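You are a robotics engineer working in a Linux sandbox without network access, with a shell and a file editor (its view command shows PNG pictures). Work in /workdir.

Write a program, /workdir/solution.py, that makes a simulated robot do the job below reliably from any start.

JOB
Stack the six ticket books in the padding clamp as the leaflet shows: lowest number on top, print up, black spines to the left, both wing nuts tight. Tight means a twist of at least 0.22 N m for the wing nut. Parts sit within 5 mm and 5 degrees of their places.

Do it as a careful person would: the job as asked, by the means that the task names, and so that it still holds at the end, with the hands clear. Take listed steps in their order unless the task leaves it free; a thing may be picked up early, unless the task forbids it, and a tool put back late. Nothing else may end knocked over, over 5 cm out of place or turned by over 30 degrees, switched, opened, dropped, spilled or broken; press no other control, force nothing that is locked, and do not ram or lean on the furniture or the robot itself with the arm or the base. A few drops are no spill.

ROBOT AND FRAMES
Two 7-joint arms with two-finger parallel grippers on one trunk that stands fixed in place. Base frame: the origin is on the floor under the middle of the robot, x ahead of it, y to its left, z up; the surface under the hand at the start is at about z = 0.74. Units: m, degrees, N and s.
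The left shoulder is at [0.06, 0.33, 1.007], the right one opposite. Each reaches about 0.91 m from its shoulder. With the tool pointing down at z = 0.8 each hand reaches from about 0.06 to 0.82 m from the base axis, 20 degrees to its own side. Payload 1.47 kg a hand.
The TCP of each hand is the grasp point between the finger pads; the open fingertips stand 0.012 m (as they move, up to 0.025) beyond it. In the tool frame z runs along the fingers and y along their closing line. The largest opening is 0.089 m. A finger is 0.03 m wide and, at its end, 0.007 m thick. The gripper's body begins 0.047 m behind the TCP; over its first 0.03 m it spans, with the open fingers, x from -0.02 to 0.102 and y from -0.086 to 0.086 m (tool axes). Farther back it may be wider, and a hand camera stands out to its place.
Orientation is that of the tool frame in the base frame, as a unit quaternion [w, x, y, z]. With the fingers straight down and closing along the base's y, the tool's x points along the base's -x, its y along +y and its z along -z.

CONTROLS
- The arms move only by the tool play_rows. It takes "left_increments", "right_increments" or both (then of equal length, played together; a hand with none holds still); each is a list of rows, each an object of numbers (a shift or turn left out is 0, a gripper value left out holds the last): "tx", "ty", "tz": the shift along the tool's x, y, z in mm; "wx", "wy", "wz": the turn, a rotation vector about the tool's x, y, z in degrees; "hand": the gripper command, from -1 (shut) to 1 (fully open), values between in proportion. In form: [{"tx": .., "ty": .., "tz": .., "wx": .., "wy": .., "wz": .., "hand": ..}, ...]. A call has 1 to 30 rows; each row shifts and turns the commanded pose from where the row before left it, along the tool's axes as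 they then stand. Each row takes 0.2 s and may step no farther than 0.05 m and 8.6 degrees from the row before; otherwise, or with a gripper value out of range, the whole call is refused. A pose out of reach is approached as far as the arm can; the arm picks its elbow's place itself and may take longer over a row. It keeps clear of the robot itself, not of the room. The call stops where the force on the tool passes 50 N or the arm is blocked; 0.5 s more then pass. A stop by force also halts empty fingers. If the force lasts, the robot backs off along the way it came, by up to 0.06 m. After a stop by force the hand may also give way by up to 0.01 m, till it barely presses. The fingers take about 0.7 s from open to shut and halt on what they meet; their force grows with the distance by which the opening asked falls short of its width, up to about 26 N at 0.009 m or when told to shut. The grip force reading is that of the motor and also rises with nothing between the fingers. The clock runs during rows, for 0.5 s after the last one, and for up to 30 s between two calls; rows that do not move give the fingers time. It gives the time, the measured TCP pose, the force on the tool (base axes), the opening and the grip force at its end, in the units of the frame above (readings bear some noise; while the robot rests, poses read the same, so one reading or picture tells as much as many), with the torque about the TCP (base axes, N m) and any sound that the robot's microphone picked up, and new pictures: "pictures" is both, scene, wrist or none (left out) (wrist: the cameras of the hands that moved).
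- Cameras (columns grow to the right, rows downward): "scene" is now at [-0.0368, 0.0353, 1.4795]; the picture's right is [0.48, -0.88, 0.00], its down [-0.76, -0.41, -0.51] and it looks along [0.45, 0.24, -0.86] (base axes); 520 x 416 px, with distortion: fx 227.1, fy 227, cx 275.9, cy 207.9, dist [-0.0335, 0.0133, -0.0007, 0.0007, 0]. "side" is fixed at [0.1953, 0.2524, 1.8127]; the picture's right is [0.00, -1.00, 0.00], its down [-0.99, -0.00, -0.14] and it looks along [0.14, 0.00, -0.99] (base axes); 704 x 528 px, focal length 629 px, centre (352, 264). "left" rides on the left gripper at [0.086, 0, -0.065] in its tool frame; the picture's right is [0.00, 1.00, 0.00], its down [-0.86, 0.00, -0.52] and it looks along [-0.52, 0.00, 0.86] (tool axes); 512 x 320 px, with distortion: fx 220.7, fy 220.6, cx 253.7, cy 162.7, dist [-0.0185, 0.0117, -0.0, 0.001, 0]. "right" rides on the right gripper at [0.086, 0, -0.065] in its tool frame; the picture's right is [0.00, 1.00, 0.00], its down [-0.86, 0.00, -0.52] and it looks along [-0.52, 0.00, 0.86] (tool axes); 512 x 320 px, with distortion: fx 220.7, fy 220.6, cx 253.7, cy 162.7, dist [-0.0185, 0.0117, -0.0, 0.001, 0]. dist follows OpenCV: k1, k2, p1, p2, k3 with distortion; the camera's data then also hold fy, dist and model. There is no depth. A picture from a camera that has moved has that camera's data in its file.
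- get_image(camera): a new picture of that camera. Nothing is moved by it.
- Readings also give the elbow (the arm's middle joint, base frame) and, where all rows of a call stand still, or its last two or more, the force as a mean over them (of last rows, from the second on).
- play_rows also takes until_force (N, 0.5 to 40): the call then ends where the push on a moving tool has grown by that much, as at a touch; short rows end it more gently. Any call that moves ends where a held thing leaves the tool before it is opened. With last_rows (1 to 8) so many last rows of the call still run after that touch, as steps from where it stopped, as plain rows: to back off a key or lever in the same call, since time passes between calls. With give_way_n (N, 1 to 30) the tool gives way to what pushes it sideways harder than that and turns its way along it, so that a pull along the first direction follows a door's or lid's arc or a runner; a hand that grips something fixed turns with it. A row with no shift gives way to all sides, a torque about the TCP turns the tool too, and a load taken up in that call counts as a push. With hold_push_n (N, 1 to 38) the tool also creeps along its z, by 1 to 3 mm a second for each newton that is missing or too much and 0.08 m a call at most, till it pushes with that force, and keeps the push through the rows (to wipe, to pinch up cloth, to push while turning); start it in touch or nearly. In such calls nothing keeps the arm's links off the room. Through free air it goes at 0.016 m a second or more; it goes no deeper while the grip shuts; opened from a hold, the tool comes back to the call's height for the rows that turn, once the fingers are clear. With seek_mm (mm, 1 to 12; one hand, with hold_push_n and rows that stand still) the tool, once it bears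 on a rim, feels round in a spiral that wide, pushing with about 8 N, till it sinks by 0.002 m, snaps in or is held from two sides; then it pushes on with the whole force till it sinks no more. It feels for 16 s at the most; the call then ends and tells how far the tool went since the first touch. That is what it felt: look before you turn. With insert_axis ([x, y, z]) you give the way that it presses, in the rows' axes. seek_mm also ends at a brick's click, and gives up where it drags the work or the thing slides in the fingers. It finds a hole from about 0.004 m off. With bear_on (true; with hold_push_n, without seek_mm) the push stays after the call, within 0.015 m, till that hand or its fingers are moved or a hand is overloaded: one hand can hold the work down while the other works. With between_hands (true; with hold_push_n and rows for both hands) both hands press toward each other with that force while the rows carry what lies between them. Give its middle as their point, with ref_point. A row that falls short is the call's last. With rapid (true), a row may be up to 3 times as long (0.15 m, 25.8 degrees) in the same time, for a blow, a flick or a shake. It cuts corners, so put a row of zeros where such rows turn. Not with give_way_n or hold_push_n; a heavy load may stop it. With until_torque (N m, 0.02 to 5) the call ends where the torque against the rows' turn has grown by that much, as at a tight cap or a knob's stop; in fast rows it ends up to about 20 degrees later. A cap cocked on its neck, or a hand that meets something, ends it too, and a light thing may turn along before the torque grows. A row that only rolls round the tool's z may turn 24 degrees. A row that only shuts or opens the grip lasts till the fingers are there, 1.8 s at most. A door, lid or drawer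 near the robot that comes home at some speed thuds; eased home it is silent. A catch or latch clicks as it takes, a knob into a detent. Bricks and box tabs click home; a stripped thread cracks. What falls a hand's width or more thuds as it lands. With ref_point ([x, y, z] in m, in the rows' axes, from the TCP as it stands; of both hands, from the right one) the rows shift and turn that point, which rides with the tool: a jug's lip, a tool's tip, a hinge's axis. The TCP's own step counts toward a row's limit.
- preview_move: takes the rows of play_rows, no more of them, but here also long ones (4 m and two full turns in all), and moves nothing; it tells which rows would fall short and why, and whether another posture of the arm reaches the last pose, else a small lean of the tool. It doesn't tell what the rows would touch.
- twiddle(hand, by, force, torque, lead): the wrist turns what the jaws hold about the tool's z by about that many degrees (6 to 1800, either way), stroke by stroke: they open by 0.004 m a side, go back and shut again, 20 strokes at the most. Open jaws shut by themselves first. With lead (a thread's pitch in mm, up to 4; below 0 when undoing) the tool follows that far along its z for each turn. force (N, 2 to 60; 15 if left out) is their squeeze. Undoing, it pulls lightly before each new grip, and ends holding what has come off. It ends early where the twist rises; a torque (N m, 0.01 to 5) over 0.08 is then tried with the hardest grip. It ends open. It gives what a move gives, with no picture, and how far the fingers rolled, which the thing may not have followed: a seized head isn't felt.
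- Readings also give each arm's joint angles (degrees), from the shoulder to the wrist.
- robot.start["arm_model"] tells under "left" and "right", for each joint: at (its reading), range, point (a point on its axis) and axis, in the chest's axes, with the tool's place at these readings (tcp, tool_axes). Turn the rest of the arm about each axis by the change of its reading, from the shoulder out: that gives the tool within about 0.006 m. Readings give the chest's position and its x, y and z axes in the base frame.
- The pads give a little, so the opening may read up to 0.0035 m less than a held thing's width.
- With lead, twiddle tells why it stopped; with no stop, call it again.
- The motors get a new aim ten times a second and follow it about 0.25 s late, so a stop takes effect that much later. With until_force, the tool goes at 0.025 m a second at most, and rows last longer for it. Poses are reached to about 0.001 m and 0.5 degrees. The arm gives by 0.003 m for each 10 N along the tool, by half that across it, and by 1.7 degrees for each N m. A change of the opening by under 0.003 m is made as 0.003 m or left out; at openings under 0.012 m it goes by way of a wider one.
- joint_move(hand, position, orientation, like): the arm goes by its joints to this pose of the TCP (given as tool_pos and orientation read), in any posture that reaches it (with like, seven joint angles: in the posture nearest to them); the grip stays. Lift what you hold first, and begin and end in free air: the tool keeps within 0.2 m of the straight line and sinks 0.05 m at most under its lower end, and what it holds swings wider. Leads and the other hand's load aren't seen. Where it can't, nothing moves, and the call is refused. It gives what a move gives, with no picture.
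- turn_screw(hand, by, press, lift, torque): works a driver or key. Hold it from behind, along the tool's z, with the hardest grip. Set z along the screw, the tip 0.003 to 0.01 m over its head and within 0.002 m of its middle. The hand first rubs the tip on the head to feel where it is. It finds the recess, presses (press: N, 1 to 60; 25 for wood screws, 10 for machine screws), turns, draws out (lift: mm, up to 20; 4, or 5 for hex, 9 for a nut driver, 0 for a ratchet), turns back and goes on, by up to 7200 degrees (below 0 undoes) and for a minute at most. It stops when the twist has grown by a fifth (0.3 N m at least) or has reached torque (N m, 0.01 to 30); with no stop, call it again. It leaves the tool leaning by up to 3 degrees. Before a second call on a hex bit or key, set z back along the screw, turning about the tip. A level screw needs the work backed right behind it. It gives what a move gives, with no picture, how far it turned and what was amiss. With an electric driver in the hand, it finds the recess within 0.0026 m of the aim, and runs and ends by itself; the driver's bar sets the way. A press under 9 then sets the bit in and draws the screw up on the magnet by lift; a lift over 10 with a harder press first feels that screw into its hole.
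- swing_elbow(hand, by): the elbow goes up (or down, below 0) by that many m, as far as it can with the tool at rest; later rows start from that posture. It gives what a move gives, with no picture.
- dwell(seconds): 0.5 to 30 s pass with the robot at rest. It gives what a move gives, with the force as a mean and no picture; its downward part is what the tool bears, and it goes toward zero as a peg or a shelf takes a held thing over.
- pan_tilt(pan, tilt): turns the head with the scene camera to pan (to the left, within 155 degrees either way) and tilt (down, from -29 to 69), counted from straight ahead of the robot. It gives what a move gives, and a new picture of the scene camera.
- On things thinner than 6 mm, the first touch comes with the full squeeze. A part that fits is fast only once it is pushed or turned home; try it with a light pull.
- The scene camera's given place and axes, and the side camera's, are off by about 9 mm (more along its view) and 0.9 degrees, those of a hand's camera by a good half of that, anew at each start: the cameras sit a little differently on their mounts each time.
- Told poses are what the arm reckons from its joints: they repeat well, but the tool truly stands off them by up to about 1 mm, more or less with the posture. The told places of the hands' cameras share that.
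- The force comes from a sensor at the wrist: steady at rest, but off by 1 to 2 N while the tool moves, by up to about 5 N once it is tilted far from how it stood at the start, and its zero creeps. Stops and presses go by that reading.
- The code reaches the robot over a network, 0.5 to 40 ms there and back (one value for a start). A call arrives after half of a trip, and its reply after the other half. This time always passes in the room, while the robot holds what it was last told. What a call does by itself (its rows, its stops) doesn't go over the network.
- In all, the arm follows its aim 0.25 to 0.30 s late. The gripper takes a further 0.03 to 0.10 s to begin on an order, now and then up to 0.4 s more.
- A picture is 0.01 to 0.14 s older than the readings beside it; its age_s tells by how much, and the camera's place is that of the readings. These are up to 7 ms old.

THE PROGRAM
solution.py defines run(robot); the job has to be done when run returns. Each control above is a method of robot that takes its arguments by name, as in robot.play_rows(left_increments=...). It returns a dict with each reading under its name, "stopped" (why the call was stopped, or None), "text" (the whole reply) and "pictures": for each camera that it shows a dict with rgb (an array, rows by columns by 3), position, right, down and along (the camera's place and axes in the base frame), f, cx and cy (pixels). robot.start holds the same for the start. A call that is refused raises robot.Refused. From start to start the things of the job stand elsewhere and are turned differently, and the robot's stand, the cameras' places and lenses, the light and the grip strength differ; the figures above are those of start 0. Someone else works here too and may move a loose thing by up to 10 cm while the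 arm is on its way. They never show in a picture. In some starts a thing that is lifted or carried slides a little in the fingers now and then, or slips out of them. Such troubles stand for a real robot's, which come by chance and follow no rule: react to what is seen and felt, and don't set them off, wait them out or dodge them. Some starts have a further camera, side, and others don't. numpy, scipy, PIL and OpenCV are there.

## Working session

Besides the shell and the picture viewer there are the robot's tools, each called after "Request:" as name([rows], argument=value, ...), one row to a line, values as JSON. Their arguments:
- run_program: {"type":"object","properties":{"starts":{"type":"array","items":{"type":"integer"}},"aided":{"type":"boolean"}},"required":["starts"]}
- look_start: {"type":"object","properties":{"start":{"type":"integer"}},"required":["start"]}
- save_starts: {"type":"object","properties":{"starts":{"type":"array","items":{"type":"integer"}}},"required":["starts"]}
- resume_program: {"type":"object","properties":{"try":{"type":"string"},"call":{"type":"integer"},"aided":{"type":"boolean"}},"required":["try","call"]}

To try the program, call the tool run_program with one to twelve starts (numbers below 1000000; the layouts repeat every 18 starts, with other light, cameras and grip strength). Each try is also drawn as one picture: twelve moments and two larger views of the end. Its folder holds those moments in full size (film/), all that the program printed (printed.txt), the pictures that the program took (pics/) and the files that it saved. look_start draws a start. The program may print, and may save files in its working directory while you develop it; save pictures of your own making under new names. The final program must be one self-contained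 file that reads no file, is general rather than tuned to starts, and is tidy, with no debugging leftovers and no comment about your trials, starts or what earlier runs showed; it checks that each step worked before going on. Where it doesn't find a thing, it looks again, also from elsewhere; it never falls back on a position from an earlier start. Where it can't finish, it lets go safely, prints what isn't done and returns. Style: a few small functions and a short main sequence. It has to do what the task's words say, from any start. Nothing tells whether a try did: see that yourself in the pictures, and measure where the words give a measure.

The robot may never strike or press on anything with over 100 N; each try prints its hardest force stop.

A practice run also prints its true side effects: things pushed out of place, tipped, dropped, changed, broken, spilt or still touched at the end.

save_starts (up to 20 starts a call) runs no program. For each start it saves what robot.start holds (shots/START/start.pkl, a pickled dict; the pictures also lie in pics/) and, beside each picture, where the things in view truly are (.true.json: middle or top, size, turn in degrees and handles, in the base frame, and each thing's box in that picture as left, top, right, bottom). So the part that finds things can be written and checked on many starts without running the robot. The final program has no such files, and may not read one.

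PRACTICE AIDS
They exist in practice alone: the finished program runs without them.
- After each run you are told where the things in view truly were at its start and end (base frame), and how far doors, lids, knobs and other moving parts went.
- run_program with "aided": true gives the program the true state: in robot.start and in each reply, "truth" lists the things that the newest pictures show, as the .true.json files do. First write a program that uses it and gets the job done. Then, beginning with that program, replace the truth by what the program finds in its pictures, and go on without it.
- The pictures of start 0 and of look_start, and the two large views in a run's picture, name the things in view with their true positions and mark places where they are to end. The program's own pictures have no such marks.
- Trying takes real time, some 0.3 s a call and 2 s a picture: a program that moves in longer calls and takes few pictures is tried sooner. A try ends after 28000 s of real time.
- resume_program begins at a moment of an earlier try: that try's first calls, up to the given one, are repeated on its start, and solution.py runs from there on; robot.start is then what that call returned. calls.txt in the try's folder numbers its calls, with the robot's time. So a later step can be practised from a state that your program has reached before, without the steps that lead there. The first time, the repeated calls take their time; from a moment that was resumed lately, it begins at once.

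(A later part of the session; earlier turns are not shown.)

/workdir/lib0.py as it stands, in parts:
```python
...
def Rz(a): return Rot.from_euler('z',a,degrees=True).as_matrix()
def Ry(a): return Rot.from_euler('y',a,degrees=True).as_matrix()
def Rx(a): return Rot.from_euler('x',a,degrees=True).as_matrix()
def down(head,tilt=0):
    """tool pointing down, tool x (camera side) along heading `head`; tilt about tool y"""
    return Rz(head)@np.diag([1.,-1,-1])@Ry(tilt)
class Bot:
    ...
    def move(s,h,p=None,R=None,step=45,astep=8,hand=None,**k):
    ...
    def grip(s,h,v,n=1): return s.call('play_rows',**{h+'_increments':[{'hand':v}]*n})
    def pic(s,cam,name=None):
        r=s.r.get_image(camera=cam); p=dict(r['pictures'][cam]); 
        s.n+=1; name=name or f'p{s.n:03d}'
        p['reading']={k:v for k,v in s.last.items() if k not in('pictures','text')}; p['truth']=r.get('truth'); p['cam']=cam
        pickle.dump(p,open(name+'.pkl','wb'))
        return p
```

Request:
run_program(starts=[7], aided=true)

```text
start 7: the program ran to its end; ended at 38 s after 40 calls; force stops 0; side effects: none; picture: runs/003_start7/film.png
truly, at the start (base frame, m): corner guide middle [0.523, 0.047, 0.819], turned -90.0 degrees; corner guide middle [0.523, -0.023, 0.819], turned -90.0 degrees; orange ticket book middle [0.282, 0.541, 0.76], turned -83.0 degrees; blue ticket book middle [0.372, 0.0, 0.76], turned -90.0 degrees; green ticket book middle [0.451, 0.48, 0.76], turned -90.0 degrees; pink ticket book middle [0.372, 0.48, 0.76], turned -90.0 degrees; yellow ticket book middle [0.294, 0.0, 0.76], turned -90.0 degrees; white ticket book middle [0.53, 0.48, 0.76], turned -90.0 degrees; pressing board middle [0.451, 0.0, 0.758], turned -90.0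 degrees; pressing board middle [0.47, 0.24, 0.758], turned -90.0 degrees; top bar middle [0.531, 0.24, 0.758], turned -90.0 degrees; steel collar middle [0.472, 0.617, 0.756], turned 22.0 degrees; steel collar middle [0.258, 0.114, 0.756], turned -13.0 degrees; wing nut middle [0.364, 0.64, 0.756], turned 116.0 degrees; wing nut middle [0.352, -0.118, 0.763], turned 0.0 degrees; padding leaflet middle [0.719, 0.211, 0.873], turned -82.0 degrees
truly, at the end (base frame, m): corner guide middle [0.523, 0.047, 0.819], turned -90.0 degrees; corner guide middle [0.523, -0.023, 0.819], turned -90.0 degrees; orange ticket book middle [0.282, 0.541, 0.76], turned -83.0 degrees; blue ticket book middle [0.372, 0.0, 0.76], turned -90.0 degrees; green ticket book middle [0.451, 0.48, 0.76], turned -90.0 degrees; pink ticket book middle [0.372, 0.48, 0.76], turned -90.0 degrees; yellow ticket book middle [0.294, 0.0, 0.76], turned -90.0 degrees; white ticket book middle [0.53, 0.48, 0.76], turned -90.0 degrees; pressing board middle [0.451, 0.0, 0.758], turned -90.0 degrees; pressing board middle [0.47, 0.24, 0.758], turned -90.0 degrees; top bar middle [0.531, 0.24, 0.758], turned -90.0 degrees; steel collar middle [0.472, 0.617, 0.756], turned 22.0 degrees; steel collar middle [0.258, 0.114, 0.756], turned -13.0 degrees; wing nut middle [0.364, 0.64, 0.756], turned 116.0 degrees; wing nut middle [0.352, -0.118, 0.763], turned 0.0 degrees; padding clamp base middle [0.367, 0.24, 0.839], turned -90.0 degrees
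1, 80.7, 140.3] F [0.1, 0.4, -0.4] w 0.0888
move left ->[0.4505 0.3291 1.0607] err 1.2mm 0.3deg q [-49.5, -24.0, 40.5, 118.6, 15.5, 80.5, 165.8] F [0.4, 0.3, -0.4] w 0.0888
move left ->[0.5996 0.3307 1.0307] err 1.1mm 0.2deg q [-96.6, -5.4, 94.3, 110.3, 7.0, 54.4, 174.9] F [0.5, 0.8, 0.4] w 0.0888
move left ->[0.6008 0.2108 1.0297] err 1.2mm 0.2deg q [-90.3, -23.7, 92.9, 106.1, 25.7, 59.1, 175.4] F [0.1, 0.8, -0.1] w 0.0888
move left ->[0.6003 0.1003 1.0312] err 1.3mm 0.3deg q [-90.8, -45.7, 89.2, 94.7, 47.3, 72.4, 175.2] F [0.1, 1.1, 0.2] w 0.0888
move left ->[0.5594 0.1198 0.9696] err 0.7mm 0.1deg q [-79.4, -47.0, 85.8, 112.3, 50.8, 63.1, 170.4] F [-0.3, 0.2, 0.0] w 0.0888
move left ->[0.5598 0.2986 0.9695] err 1.5mm 0.3deg q [-86.9, -38.1, 78.6, 122.5, 47.5, 58.1, 150.3] F [-0.3, -0.1, -0.5] w 0.0888
move left ->[0.4505 0.2393 1.0007] err 1.1mm 0.5deg q [-68.6, -44.4, 62.9, 123.9, 39.1, 82.1, 159.9] F [0.2, 0.4, 0.0] w 0.0888
move left ->[0.4196 0.2403 0.9607] err 0.9mm 0.3deg q [-91.0, -39.0, 84.8, 111.9, 32.1, 100.3, 161.3] F [-0.2, 0.3, -0.3] w 0.0888
move left ->[0.3497 0.2405 0.9594] err 0.8mm 0.3deg q [-51.5, -61.1, 51.8, 144.5, 43.7, 85.3, 155.8] F [-0.1, 0.7, 0.0] w 0.0888
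move left ->[0.3518 0.4491 1.0499] err 2.0mm 0.5deg q [-70.0, -40.8, 34.2, 131.2, 21.4, 85.1, 135.1] F [0.2, 0.4, -0.2] w 0.0888
move right ->[0.4997 0.0111 0.9405] err 1.1mm 0.0deg q [12.0, 20.1, 30.0, 98.4, -11.0, 64.4, -134.8] F [0.0, -0.1, -0.4] w 0.0888
move right ->[0.5229 0.0127 0.9195] err 0.9mm 0.1deg q [12.6, 25.2, 28.7, 94.9, -13.2, 63.4, -135.0] F [0.0, 0.1, -0.2] w 0.0888
move right ->[0.5601 0.0123 0.9405] err 0.6mm 0.1deg q [17.8, 51.0, 27.6, 48.6, -8.9, 99.9, -141.4] F [-0.1, -0.1, -0.5] w 0.0888
move right ->[ 0.3525 -0.1188  0.9389] err 1.4mm 0.4deg q [3.0, -22.7, 30.5, 141.1, 13.3, 59.2, -155.4] F [0.0, -0.3, -0.7] w 0.0888
move right ->[ 0.3514 -0.118   0.801 ] err 1.2mm 0.6deg q [0.8, -2.3, 35.6, 150.7, 2.0, 31.7, -145.5] F [-0.1, 0.1, -0.5] w 0.0888
move right ->[ 0.3514 -0.1189  1.0004] err 1.2mm 0.3deg q [1.1, -26.5, 29.9, 133.3, 13.4, 70.5, -156.2] F [0.2, 0.1, -0.4] w 0.0888
move left ->[0.3646 0.6406 1.0013] err 1.6mm 0.2deg q [-83.3, -9.6, 35.5, 119.6, 5.9, 68.4, 129.5] F [0.6, 0.6, 0.0] w 0.0888
move left ->[0.3644 0.6422 0.7998] err 2.2mm 0.3deg q [-82.2, 12.5, 36.0, 135.5, -12.7, 34.8, 143.5] F [0.1, 0.5, 0.0] w 0.0888
move left ->[0.4718 0.6163 0.7995] err 0.9mm 0.2deg q [-68.4, 24.4, 34.8, 120.3, -21.1, 41.3, 160.0] F [0.1, 0.5, -0.3] w 0.0888
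```

```bash
cd /workdir; ls runs/003_start7 runs/003_start7/pics; head -c 2500 runs/003_start7/printed.txt; echo; head -20 runs/003_start7/calls.txt; cat > tmp/mont.py <<'E'
import cv2,numpy as np,sys,pickle
def load(f):
    if f.endswith('.pkl'): return pickle.load(open(f,'rb'))['rgb'][:,:,::-1].copy()
    return cv2.imread(f)
def mont(ims,out,cols=2,scale=2):
    ims=[cv2.resize(i,None,fx=scale,fy=scale,interpolation=cv2.INTER_CUBIC) if scale!=1 else i for i in ims]
    H=max(i.shape[0] for i in ims);W=max(i.shape[1] for i in ims)
    rows=(len(ims)+cols-1)//cols
    o=np.zeros((rows*H,cols*W,3),np.uint8)
    for k,i in enumerate(ims): o[k//cols*H:k//cols*H+i.shape[0],k%cols*W:k%cols*W+i.shape[1]]=i
    cv2.imwrite(out,o)
if __name__=='__main__':
    mont([load(f) for f in sys.argv[4:]],sys.argv[1],int(sys.argv[2]),float(sys.argv[3]))
E
D=runs/003_start7; F=$(find $D -name 'p0*.pkl'|sort); echo $F; python3 tmp/mont.py tmp/a.png 2 2 $(echo $F|cut -d' ' -f2-5);  python3 tmp/mont.py tmp/b.png 2 2 $(echo $F|cut -d' ' -f6-9); python3 tmp/mont.py tmp/c.png 2 2 $(echo $F|cut -d' ' -f11-14)
```

```text
runs/003_start7:
calls.txt
film
film.png
p001.pkl
p002.pkl
p003.pkl
p004.pkl
p005.pkl
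p006.pkl
p007.pkl
p008.pkl
p009.pkl
p010.pkl
p011.pkl
p012.pkl
p013.pkl
p014.pkl
p015.pkl
p016.pkl
pics
printed.txt
solution.py

runs/003_start7/pics:
000_left.json
000_left.png
000_right.json
000_right.png
000_scene.json
000_scene.png
000_side.json
000_side.png
001_left.json
001_left.png
007_left.json
007_left.png
009_left.json
009_left.png
011_left.json
011_left.png
014_left.json
014_left.png
016_left.json
016_left.png
019_left.json
019_left.png
022_left.json
022_left.png
026_right.json
026_right.png
028_right.json
028_right.png
030_right.json
030_right.png
034_right.json
034_right.png
036_right.json
036_right.png
042_left.json
042_left.png
044_left.json
044_left.png
045_side.json
045_side.png
046_scene.json
046_scene.png
{'stopped': None, 'text': 'taken', 'taken': '', 'truth': [{'name': 'corner guide', 'centre': [0.523, 0.047, 0.819], 'size': [0.025, 0.025, 0.125], 'yaw': -90.0, 'tilt': 0, 'foot_top_z': [0.757, 0.882]}, {'name': 'corner guide', 'centre': [0.523, -0.023, 0.819], 'size': [0.025, 0.025, 0.125], 'yaw': -90.0, 'tilt': 0, 'foot_top_z': [0.757, 0.882]}, {'name': 'orange ticket book', 'centre': [0.282, 0.541, 0.76], 'size': [0.14, 0.052, 0.016], 'yaw': -83.0, 'tilt': 0, 'foot_top_z': [0.752, 0.768]}, {'name': 'blue ticket book', 'centre': [0.372, 0.0, 0.76], 'size': [0.14, 0.052, 0.016], 'yaw': -90.0, 'tilt': 0, 'foot_top_z': [0.752, 0.768]}, {'name': 'green ticket book', 'centre': [0.451, 0.48, 0.76], 'size': [0.14, 0.052, 0.016], 'yaw': -90.0, 'tilt': 0, 'foot_top_z': [0.752, 0.768]}, {'name': 'pink ticket book', 'centre': [0.372, 0.48, 0.76], 'size': [0.14, 0.052, 0.016], 'yaw': -90.0, 'tilt': 0, 'foot_top_z': [0.752, 0.768]}, {'name': 'yellow ticket book', 'centre': [0.294, 0.0, 0.76], 'size': [0.14, 0.052, 0.016], 'yaw': -90.0, 'tilt': 0, 'foot_top_z': [0.752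, 0.768]}, {'name': 'white ticket book', 'centre': [0.53, 0.48, 0.76], 'size': [0.14, 0.052, 0.016], 'yaw': -90.0, 'tilt': 0, 'foot_top_z': [0.752, 0.768]}, {'name': 'pressing board', 'centre': [0.451, 0.0, 0.758], 'size': [0.14, 0.052, 0.012], 'yaw': -90.0, 'tilt': 0, 'foot_top_z': [0.752, 0.764]}, {'name': 'pressing board', 'centre': [0.47, 0.24, 0.758], 'size': [0.14, 0.052, 0.012], 'yaw': -90.0, 'tilt': 0, 'foot_top_z': [0.752, 0.764]}, {'name': 'top bar', 'centre': [0.531, 0.24, 0.758], 'size': [0.248, 0.028, 0.012], 'yaw': -90.0, 'tilt': 0, 'foot_top_z': [0.752, 0.764]}, {'name': 'steel collar', 'centre': [0.472, 0.617, 0.756], 'size': [0.024, 0.024, 0.008], 'yaw': 22.0, 'tilt': 0, 'foot_top_z': [0.752, 0.76]}, {'name': 'steel collar', 'centre': [0.258, 0.114, 0.756], 'size': [0.024, 0.024, 0.008], 'yaw': -13.0, 'tilt': 0, 'foot_top_z': [0.752, 0.76]}, {'name': 'wing nut', 'centre': [0.364, 0.64, 0.756], 'size': [0.04, 0.018, 0.021], 'yaw': 116.0, 'tilt': 53, 'foot_top_z': [0.733, 0.78]}, {'name': 'wing nut', 'centre': [0.352, -0.118, 0.763], 'size': [0.04, 0.018, 0.021], 'yaw': 0.0, 'tilt': 0, 'foot_top_z': [0.752, 0.773]}, {'name': 'padding leaflet', 'centre': [0.719, 0.211, 0.873], 'size': [0.42, 0.193, 0.265], 'yaw': -82.0, 'tilt': 0, 'foot_top_z': [0.74, 1.005]}]}
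move right ->[ 0.4005 -0.2502  1.0505] err 0.7mm 0.0deg q [-3.3, -26.0, 13.3, 127.4, 5.9, 78.1, -172.6] F [0.5, 0.3, -0.2] w 0.0888

1 0.0 s get_image
2 2.6 s play_rows
3 4.2 s play_rows
4 5.9 s play_rows
5 7.5 s play_rows
6 7.5 s get_image
7 8.7 s play_rows
8 8.7 s get_image
9 9.9 s play_rows
10 9.9 s get_image
11 11.0 s play_rows
12 11.0 s get_image
13 12.6 s play_rows
14 12.6 s get_image
15 13.8 s play_rows
16 15.2 s play_rows
17 15.2 s get_image
18 16.6 s play_rows
19 16.6 s get_image
20 19.1 s play_rows
runs/003_start7/p001.pkl runs/003_start7/p002.pkl runs/003_start7/p003.pkl runs/003_start7/p004.pkl runs/003_start7/p005.pkl runs/003_start7/p006.pkl runs/003_start7/p007.pkl runs/003_start7/p008.pkl runs/003_start7/p009.pkl runs/003_start7/p010.pkl runs/003_start7/p011.pkl runs/003_start7/p012.pkl runs/003_start7/p013.pkl runs/003_start7/p014.pkl runs/003_start7/p015.pkl runs/003_start7/p016.pkl
```

View /workdir/tmp/a.png

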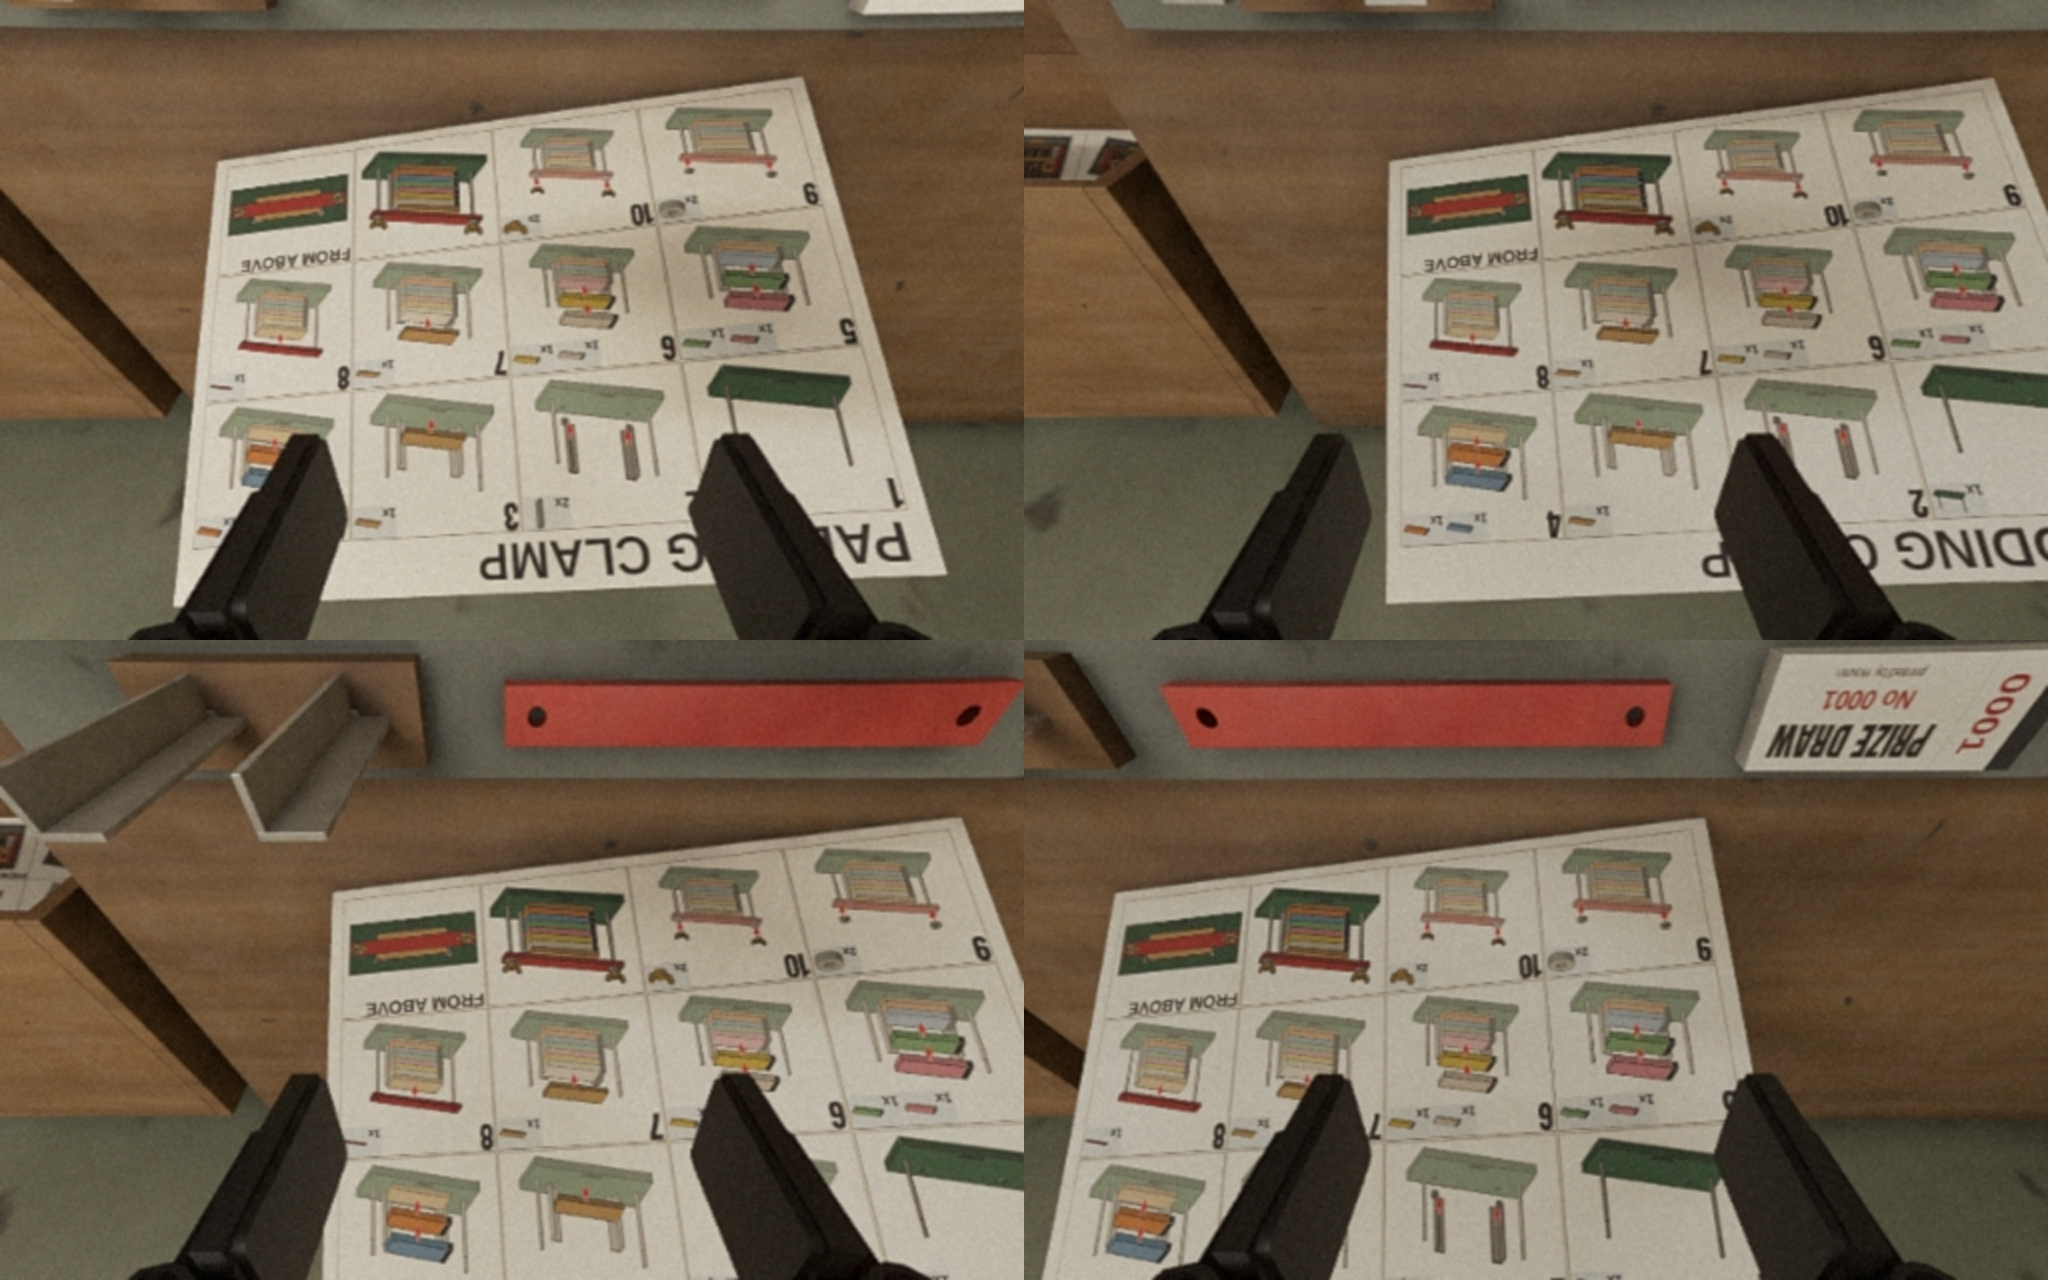

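View /workdir/tmp/b.png

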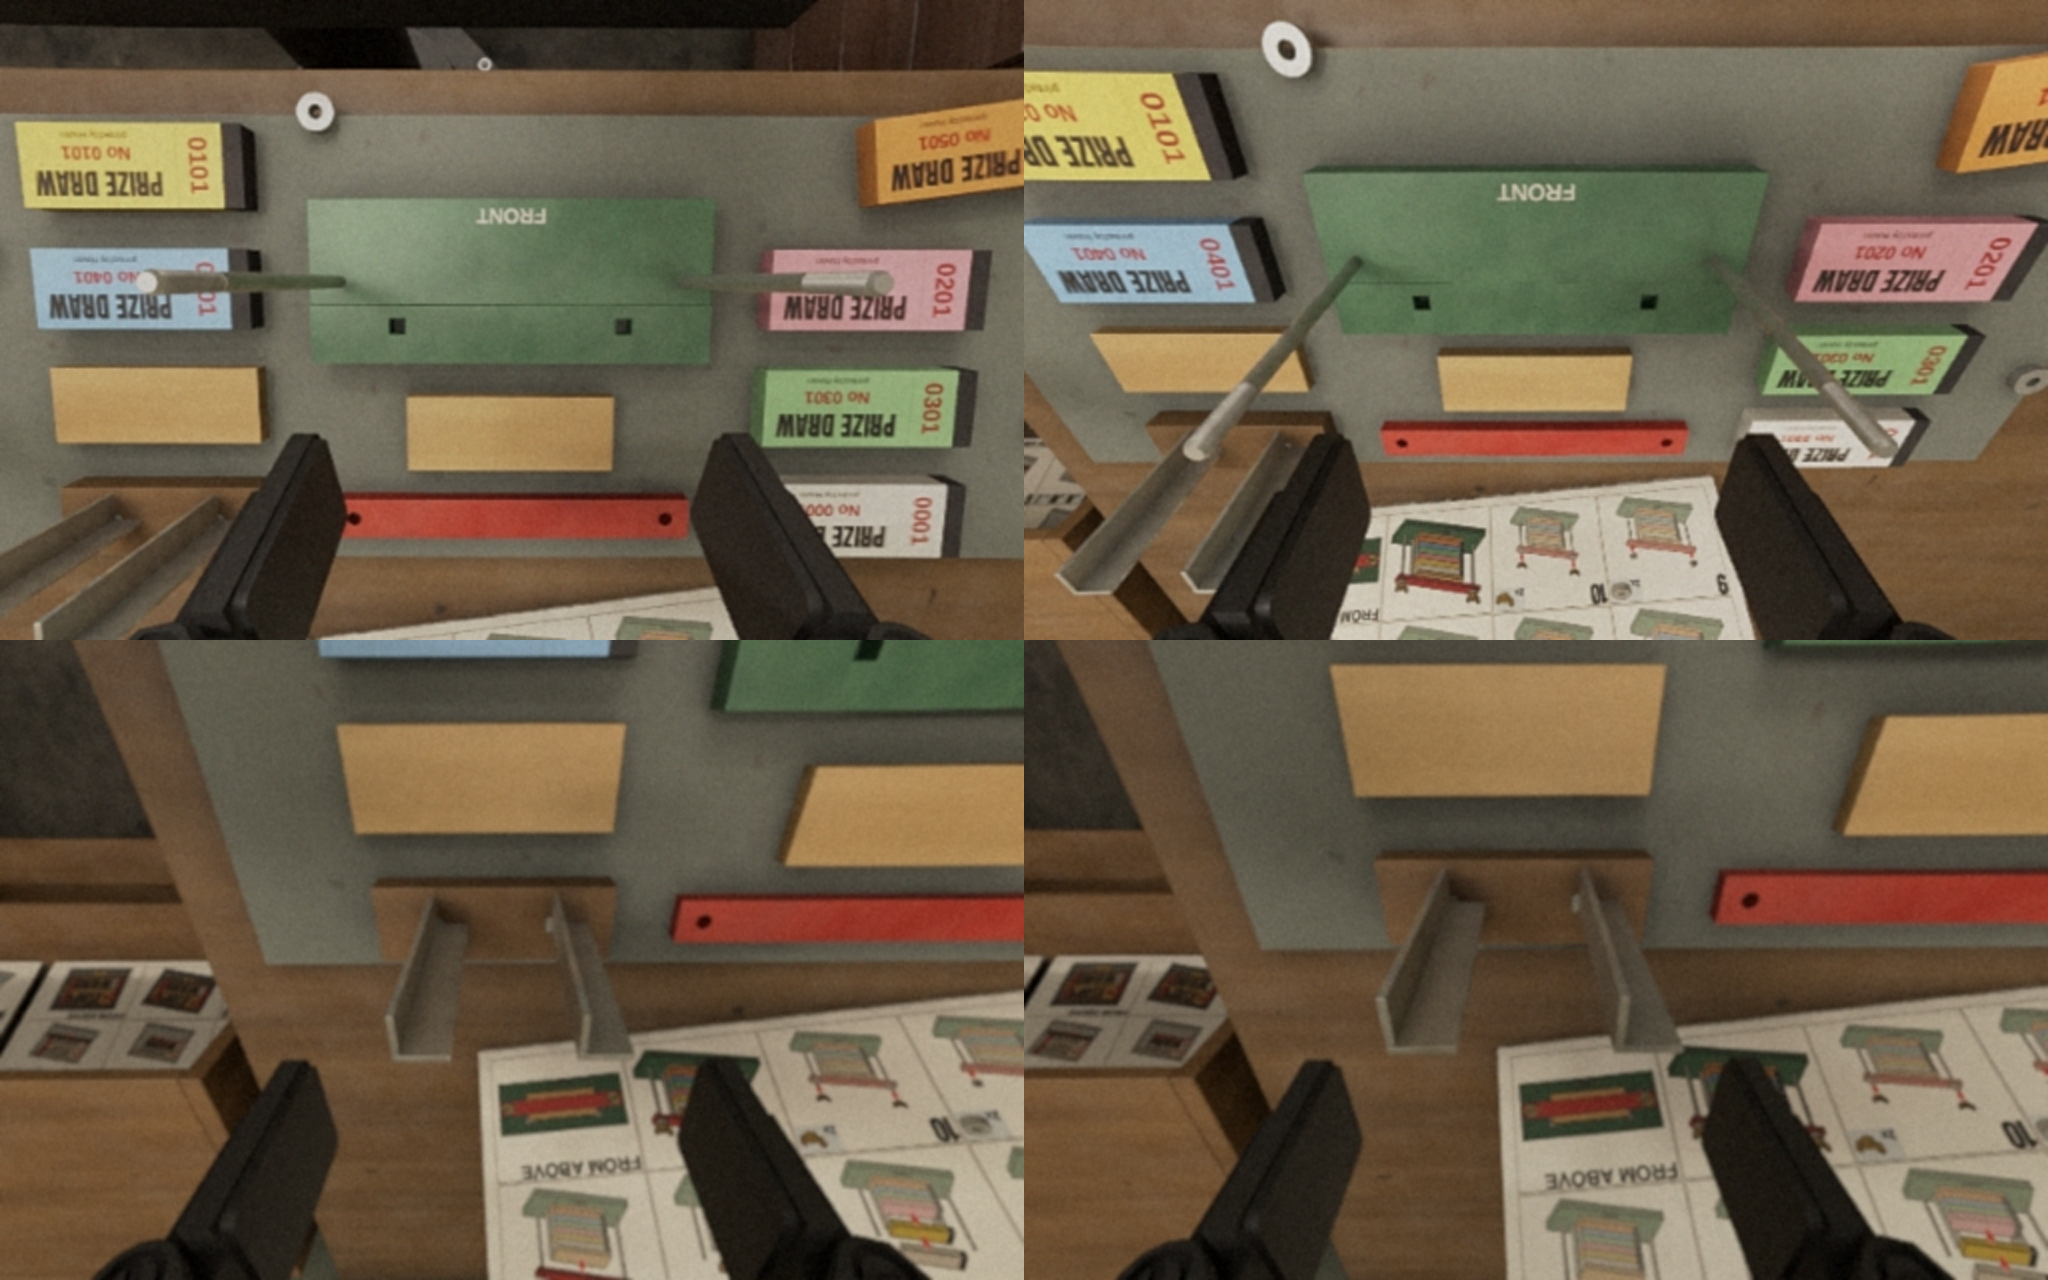

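View /workdir/tmp/c.png

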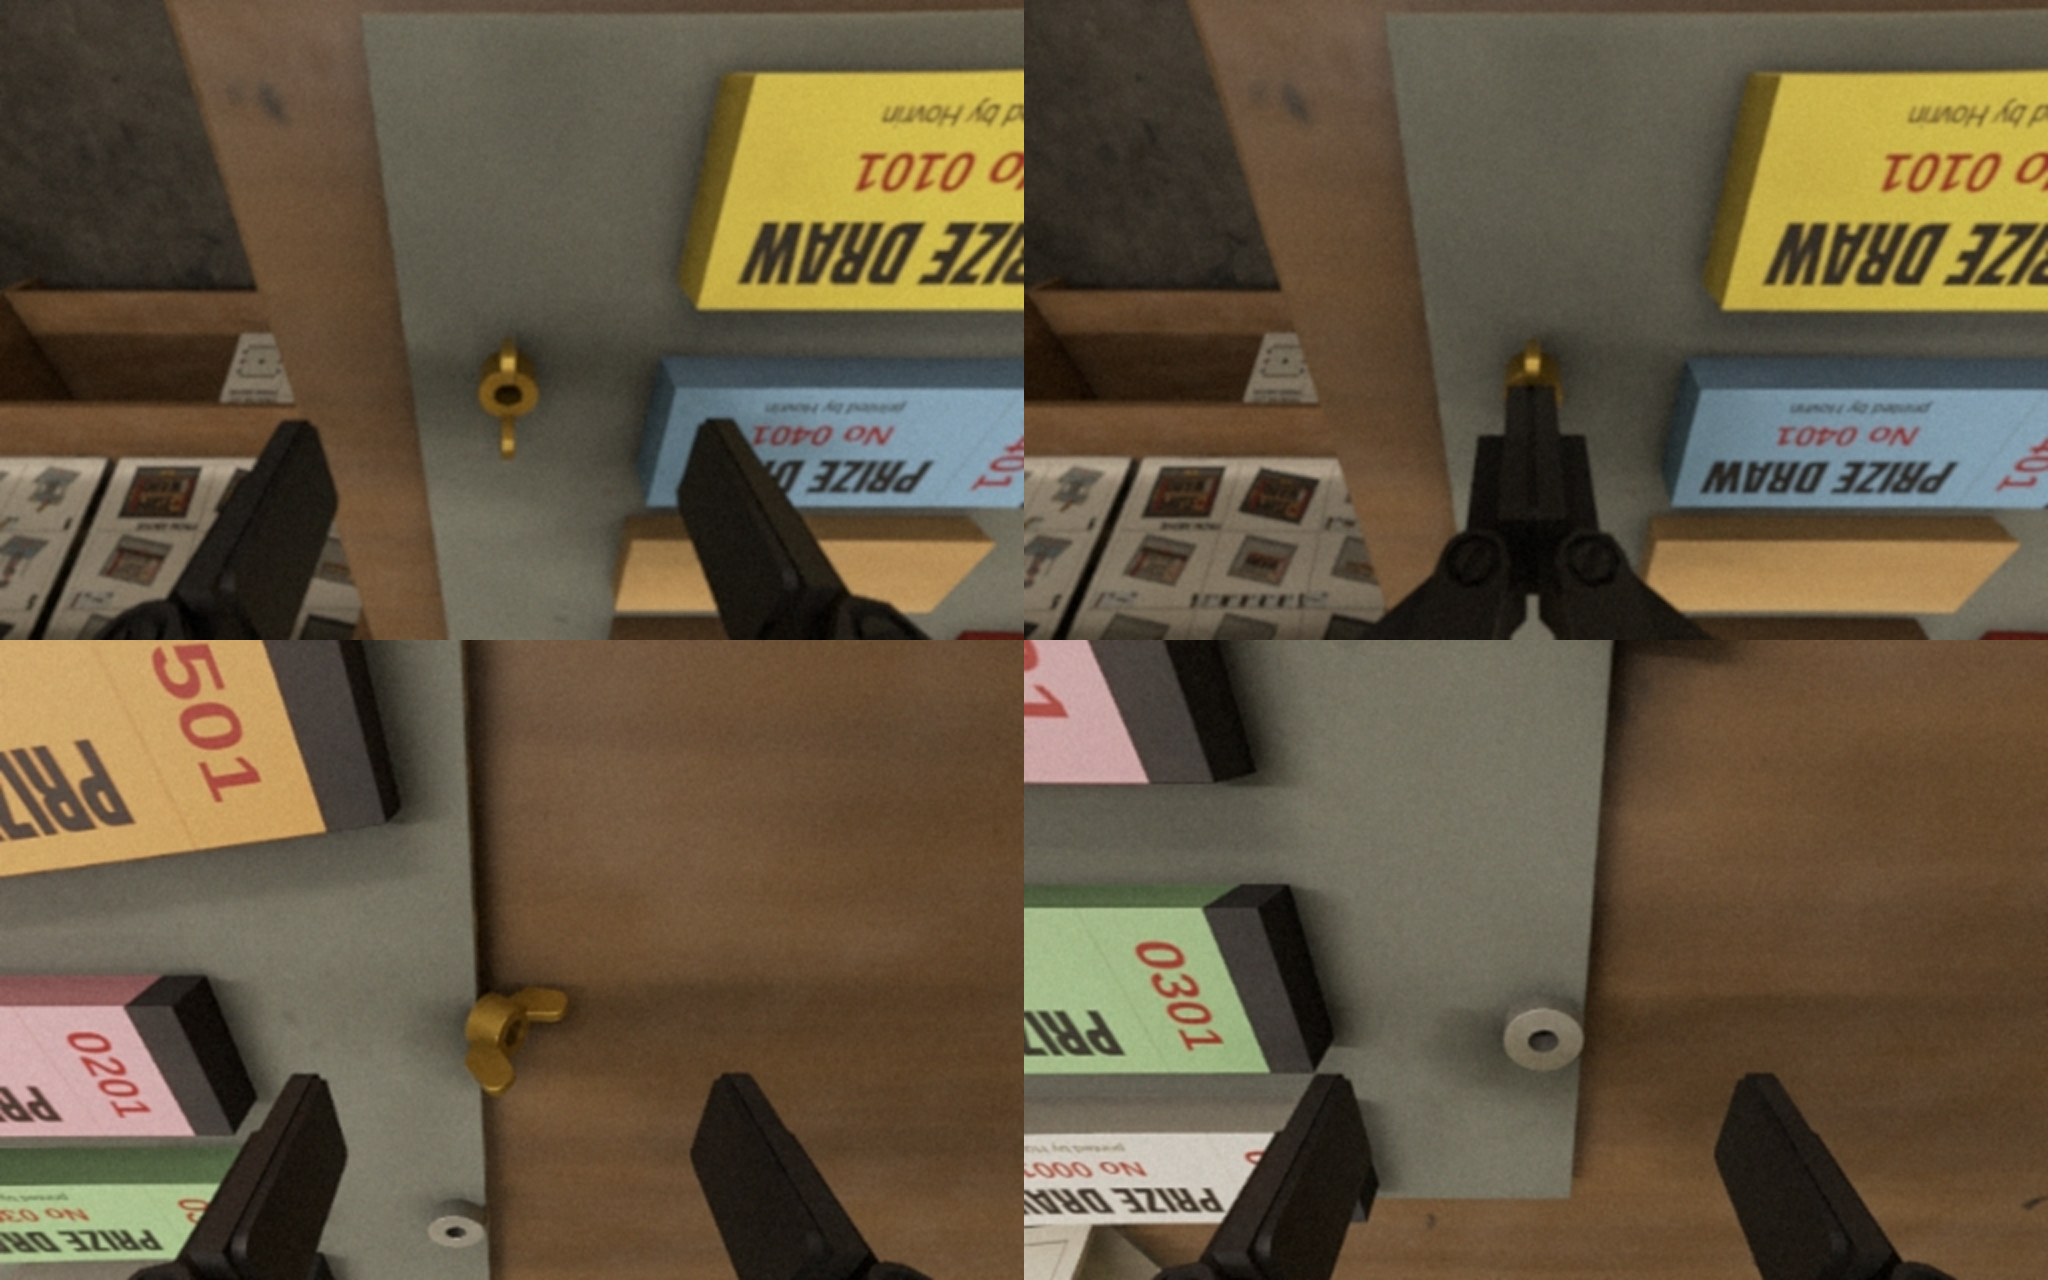

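```bash
cd /workdir; cat > body.py <<'E'
def run(robot):
    b=Bot(robot)
    b.move('right',[0.4,-0.25,1.05])
    b.move('left',[0.35,0.5,1.06])
    b.move('left',[0.45,0.33,1.06])
    R=down(188,0)@Ry(-23)
    c=np.array([0.719,0.211,0.873]); ex=Rz(8)@np.array([0,-1,0]); up=Rz(8)@np.array([0.59,0,0.81]); n=np.cross(ex,up)
    print(n)
    for (u,v) in [(-0.0,0.06),(0.10,-0.095)]:
        t=c+ex*u+up*v; cam=t+n*0.135
        b.move('left',cam-R@np.array([0.086,0,-0.065])+n*0.05,R)
        b.move('left',cam-R@np.array([0.086,0,-0.065]),R); b.pic('left')
        b.move('left',cam-R@np.array([0.086,0,-0.065])+n*0.05,R)
    b.move('left',[0.45,0.24,1.0],down(180)); 
    b.move('left',[0.42,0.24,0.86],down(180)); b.pic('left')
    b.move('left',[0.42,0.24,0.81],down(180,20)); b.pic('left')
    b.move('left',[0.42,0.24,1.0],down(180)); 
    b.move('left',[0.42,0.40,1.05],down(180)); 
    b.move('right',[0.523,0.047,0.95],down(180,0),hand=0.1)
    b.move('right',[0.523,0.047,0.875],down(180,0),step=20); b.pic('right')
    r=b.grip('right',-1,3); print(r['text']); b.pic('right')
    b.move('right',[0.523,0.047,0.92],down(180,0),step=10); b.pic('right')
    b.move('right',[0.48,0.047,1.15],down(180,0)); 
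    b.move('left',[0.45,0.30,1.05],down(180)@Rx(0)); 
    # look at the foot from the side
    R=Rx(-80)@down(180)
    b.move('left',[0.48,0.16,1.035],R); b.pic('left')
    b.move('left',[0.48,0.10,1.035],R); b.pic('left')
    b.move('right',[0.48,0.047,1.15],down(180-45,0)); b.pic('left')
    b.move('right',[0.48,0.047,1.15],down(180-90,0)); b.pic('left')
    b.move('right',[0.48,0.047,1.15],down(180-180,0)); b.pic('left')
    b.pic('side'); b.pic('scene')
E
cat lib0.py body.py > solution.py
```

```text
(no output)
```

Request:
run_program(starts=[7])

```text
start 7: the program ran to its end; ended at 42 s after 39 calls; force stops 0; side effects: pp guide1 is still touched; picture: runs/004_start7/film.png
truly, at the start (base frame, m): corner guide middle [0.523, 0.047, 0.819], turned -90.0 degrees; corner guide middle [0.523, -0.023, 0.819], turned -90.0 degrees; orange ticket book middle [0.282, 0.541, 0.76], turned -83.0 degrees; blue ticket book middle [0.372, 0.0, 0.76], turned -90.0 degrees; green ticket book middle [0.451, 0.48, 0.76], turned -90.0 degrees; pink ticket book middle [0.372, 0.48, 0.76], turned -90.0 degrees; yellow ticket book middle [0.294, 0.0, 0.76], turned -90.0 degrees; white ticket book middle [0.53, 0.48, 0.76], turned -90.0 degrees; pressing board middle [0.451, 0.0, 0.758], turned -90.0 degrees; pressing board middle [0.47, 0.24, 0.758], turned -90.0 degrees; top bar middle [0.531, 0.24, 0.758], turned -90.0 degrees; steel collar middle [0.472, 0.617, 0.756], turned 22.0 degrees; steel collar middle [0.258, 0.114, 0.756], turned -13.0 degrees; wing nut middle [0.364, 0.64, 0.756], turned 116.0 degrees; wing nut middle [0.352, -0.118, 0.763], turned 0.0 degrees; padding leaflet middle [0.719, 0.211, 0.873], turned -82.0 degrees
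truly, at the end (base frame, m): corner guide middle [0.48, 0.049, 1.096], turned 89.0 degrees; corner guide middle [0.523, -0.023, 0.819], turned -90.0 degrees; orange ticket book middle [0.282, 0.541, 0.76], turned -83.0 degrees; blue ticket book middle [0.372, 0.0, 0.76], turned -90.0 degrees; green ticket book middle [0.451, 0.48, 0.76], turned -90.0 degrees; pink ticket book middle [0.372, 0.48, 0.76], turned -90.0 degrees; yellow ticket book middle [0.294, 0.0, 0.76], turned -90.0 degrees; white ticket book middle [0.53, 0.48, 0.76], turned -90.0 degrees; pressing board middle [0.451, 0.0, 0.758], turned -90.0 degrees; pressing board middle [0.47, 0.24, 0.758], turned -90.0 degrees; top bar middle [0.531, 0.24, 0.758], turned -90.0 degrees; steel collar middle [0.472, 0.617, 0.756], turned 22.0 degrees; steel collar middle [0.258, 0.114, 0.756], turned -13.0 degrees; wing nut middle [0.364, 0.64, 0.756], turned 116.0 degrees; wing nut middle [0.352, -0.118, 0.763], turned 0.0 degrees; padding board middle [0.412, 0.24, 0.755], turned -90.0 degrees
eg q [-94.7, -45.8, 99.8, 126.8, 46.2, 76.9, 155.8] F [0.5, 0.4, -0.2] w 0.0888
move left ->[0.4188 0.2389 1.0007] err 1.8mm 0.4deg q [-63.3, -49.8, 57.5, 128.9, 40.4, 84.8, 158.0] F [0.5, 0.1, -0.7] w 0.0888
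move left ->[0.4206 0.4014 1.0497] err 1.6mm 0.5deg q [-75.8, -37.1, 48.2, 123.0, 27.0, 84.7, 142.9] F [0.1, 0.4, -0.4] w 0.0888
move right ->[0.5238 0.0458 0.9513] err 1.9mm 0.0deg q [16.4, 28.3, 29.3, 85.3, -14.3, 70.2, -132.3] F [0.2, 0.3, -0.5] w 0.0488
move right ->[0.5225 0.0471 0.8742] err 0.9mm 0.0deg q [16.7, 32.4, 28.1, 92.2, -17.0, 59.7, -130.3] F [0.0, 0.2, -0.3] w 0.0488
time: 27.4
left_tool_pos: [0.4204, 0.4006, 1.0499]
left_orientation: [0.0, 0.001, 1.0, 0.001]
left_wrist_force: [0.2, 0.3, 0.0]
left_mean force: [0.14, 0.25, 0.08]
left_torque: [-0.04, 0.02, 0.0]
left_width: 0.0888
left_finger_force: 0.0
left_joint angles: [-75.7, -37.5, 48.2, 123.2, 27.0, 84.5, 143.1]
left_elbow: [0.061, 0.1739, 1.2611]
right_tool_pos: [0.5221, 0.048, 0.8741]
right_orientation: [0.0, 0.0, 1.0, 0.0]
right_wrist_force: [0.3, 0.4, -0.5]
right_mean force: [0.17, 0.23, -0.35]
right_torque: [-0.05, 0.02, 0.01]
right_width: 0.0216
right_finger_force: 23.4
right_joint angles: [16.8, 32.4, 28.1, 92.1, -17.0, 59.7, -130.2]
right_elbow: [0.2412, -0.2499, 1.2301]
right joints allow a turn about the tool's z of: [340.0, -60.0]
chest position: [0.0, 0.0002, 1.0072]
chest axes: [[1.0, 0.0, 0.0], [0.0, 1.0, 0.0], [0.0, 0.0, 1.0]]
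head pan, tilt: [27.7, 57.7]
move right ->[0.5238 0.0471 0.9208] err 1.1mm 0.0deg q [16.3, 29.8, 29.2, 88.2, -15.4, 66.0, -131.5] F [0.3, 0.2, -0.5] w 0.0216
move right ->[0.4801 0.0465 1.1489] err 1.2mm 0.2deg q [22.8, 26.6, 32.0, 54.2, -14.1, 102.5, -131.0] F [0.2, 0.2, -0.6] w 0.0216
move left ->[0.45   0.2996 1.0498] err 0.4mm 0.3deg q [-72.7, -40.5, 56.6, 118.5, 32.7, 87.2, 154.6] F [0.4, 0.8, -0.2] w 0.0888
move left ->[0.4807 0.1593 1.0358] err 1.3mm 0.4deg q [-66.0, 3.5, 57.0, 129.9, 74.8, 88.1, 138.0] F [-0.3, 0.5, -0.3] w 0.0888
move left ->[0.4796 0.1008 1.0344] err 1.1mm 0.2deg q [-60.5, 1.9, 60.2, 131.3, 81.2, 82.6, 138.4] F [-0.2, 0.7, -0.6] w 0.0888
move right ->[0.4801 0.0475 1.1501] err 0.5mm 0.2deg q [26.7, 26.0, 25.5, 53.8, -11.1, 102.3, -87.4] F [0.2, 0.3, -1.0] w 0.0216
move right ->[0.4805 0.0467 1.1504] err 0.7mm 0.4deg q [30.2, 25.3, 19.2, 53.7, -8.2, 102.1, -44.3] F [-0.1, -0.2, -0.7] w 0.0216
move right ->[0.4805 0.0468 1.1507] err 0.9mm 0.4deg q [37.4, 24.4, 7.2, 54.1, -2.9, 101.6, 43.7] F [-0.2, -0.1, -0.5] w 0.0216
```

```bash
cd /workdir; D=runs/004_start7; python3 - <<'E'
import sys; sys.path.insert(0,'tmp')
from mont import *
D='runs/004_start7/'
L=lambda i: load(D+f'p{i:03d}.pkl')
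mont([L(1)[::-1,::-1][70:320,56:456],L(2)[::-1,::-1][70:320,56:456]],'tmp/a.png',1,3)
mont([L(i) for i in (3,4,5,6,7,8,9,10,11,12)],'tmp/b.png',3,1)
E
```

```text
(no output)
```

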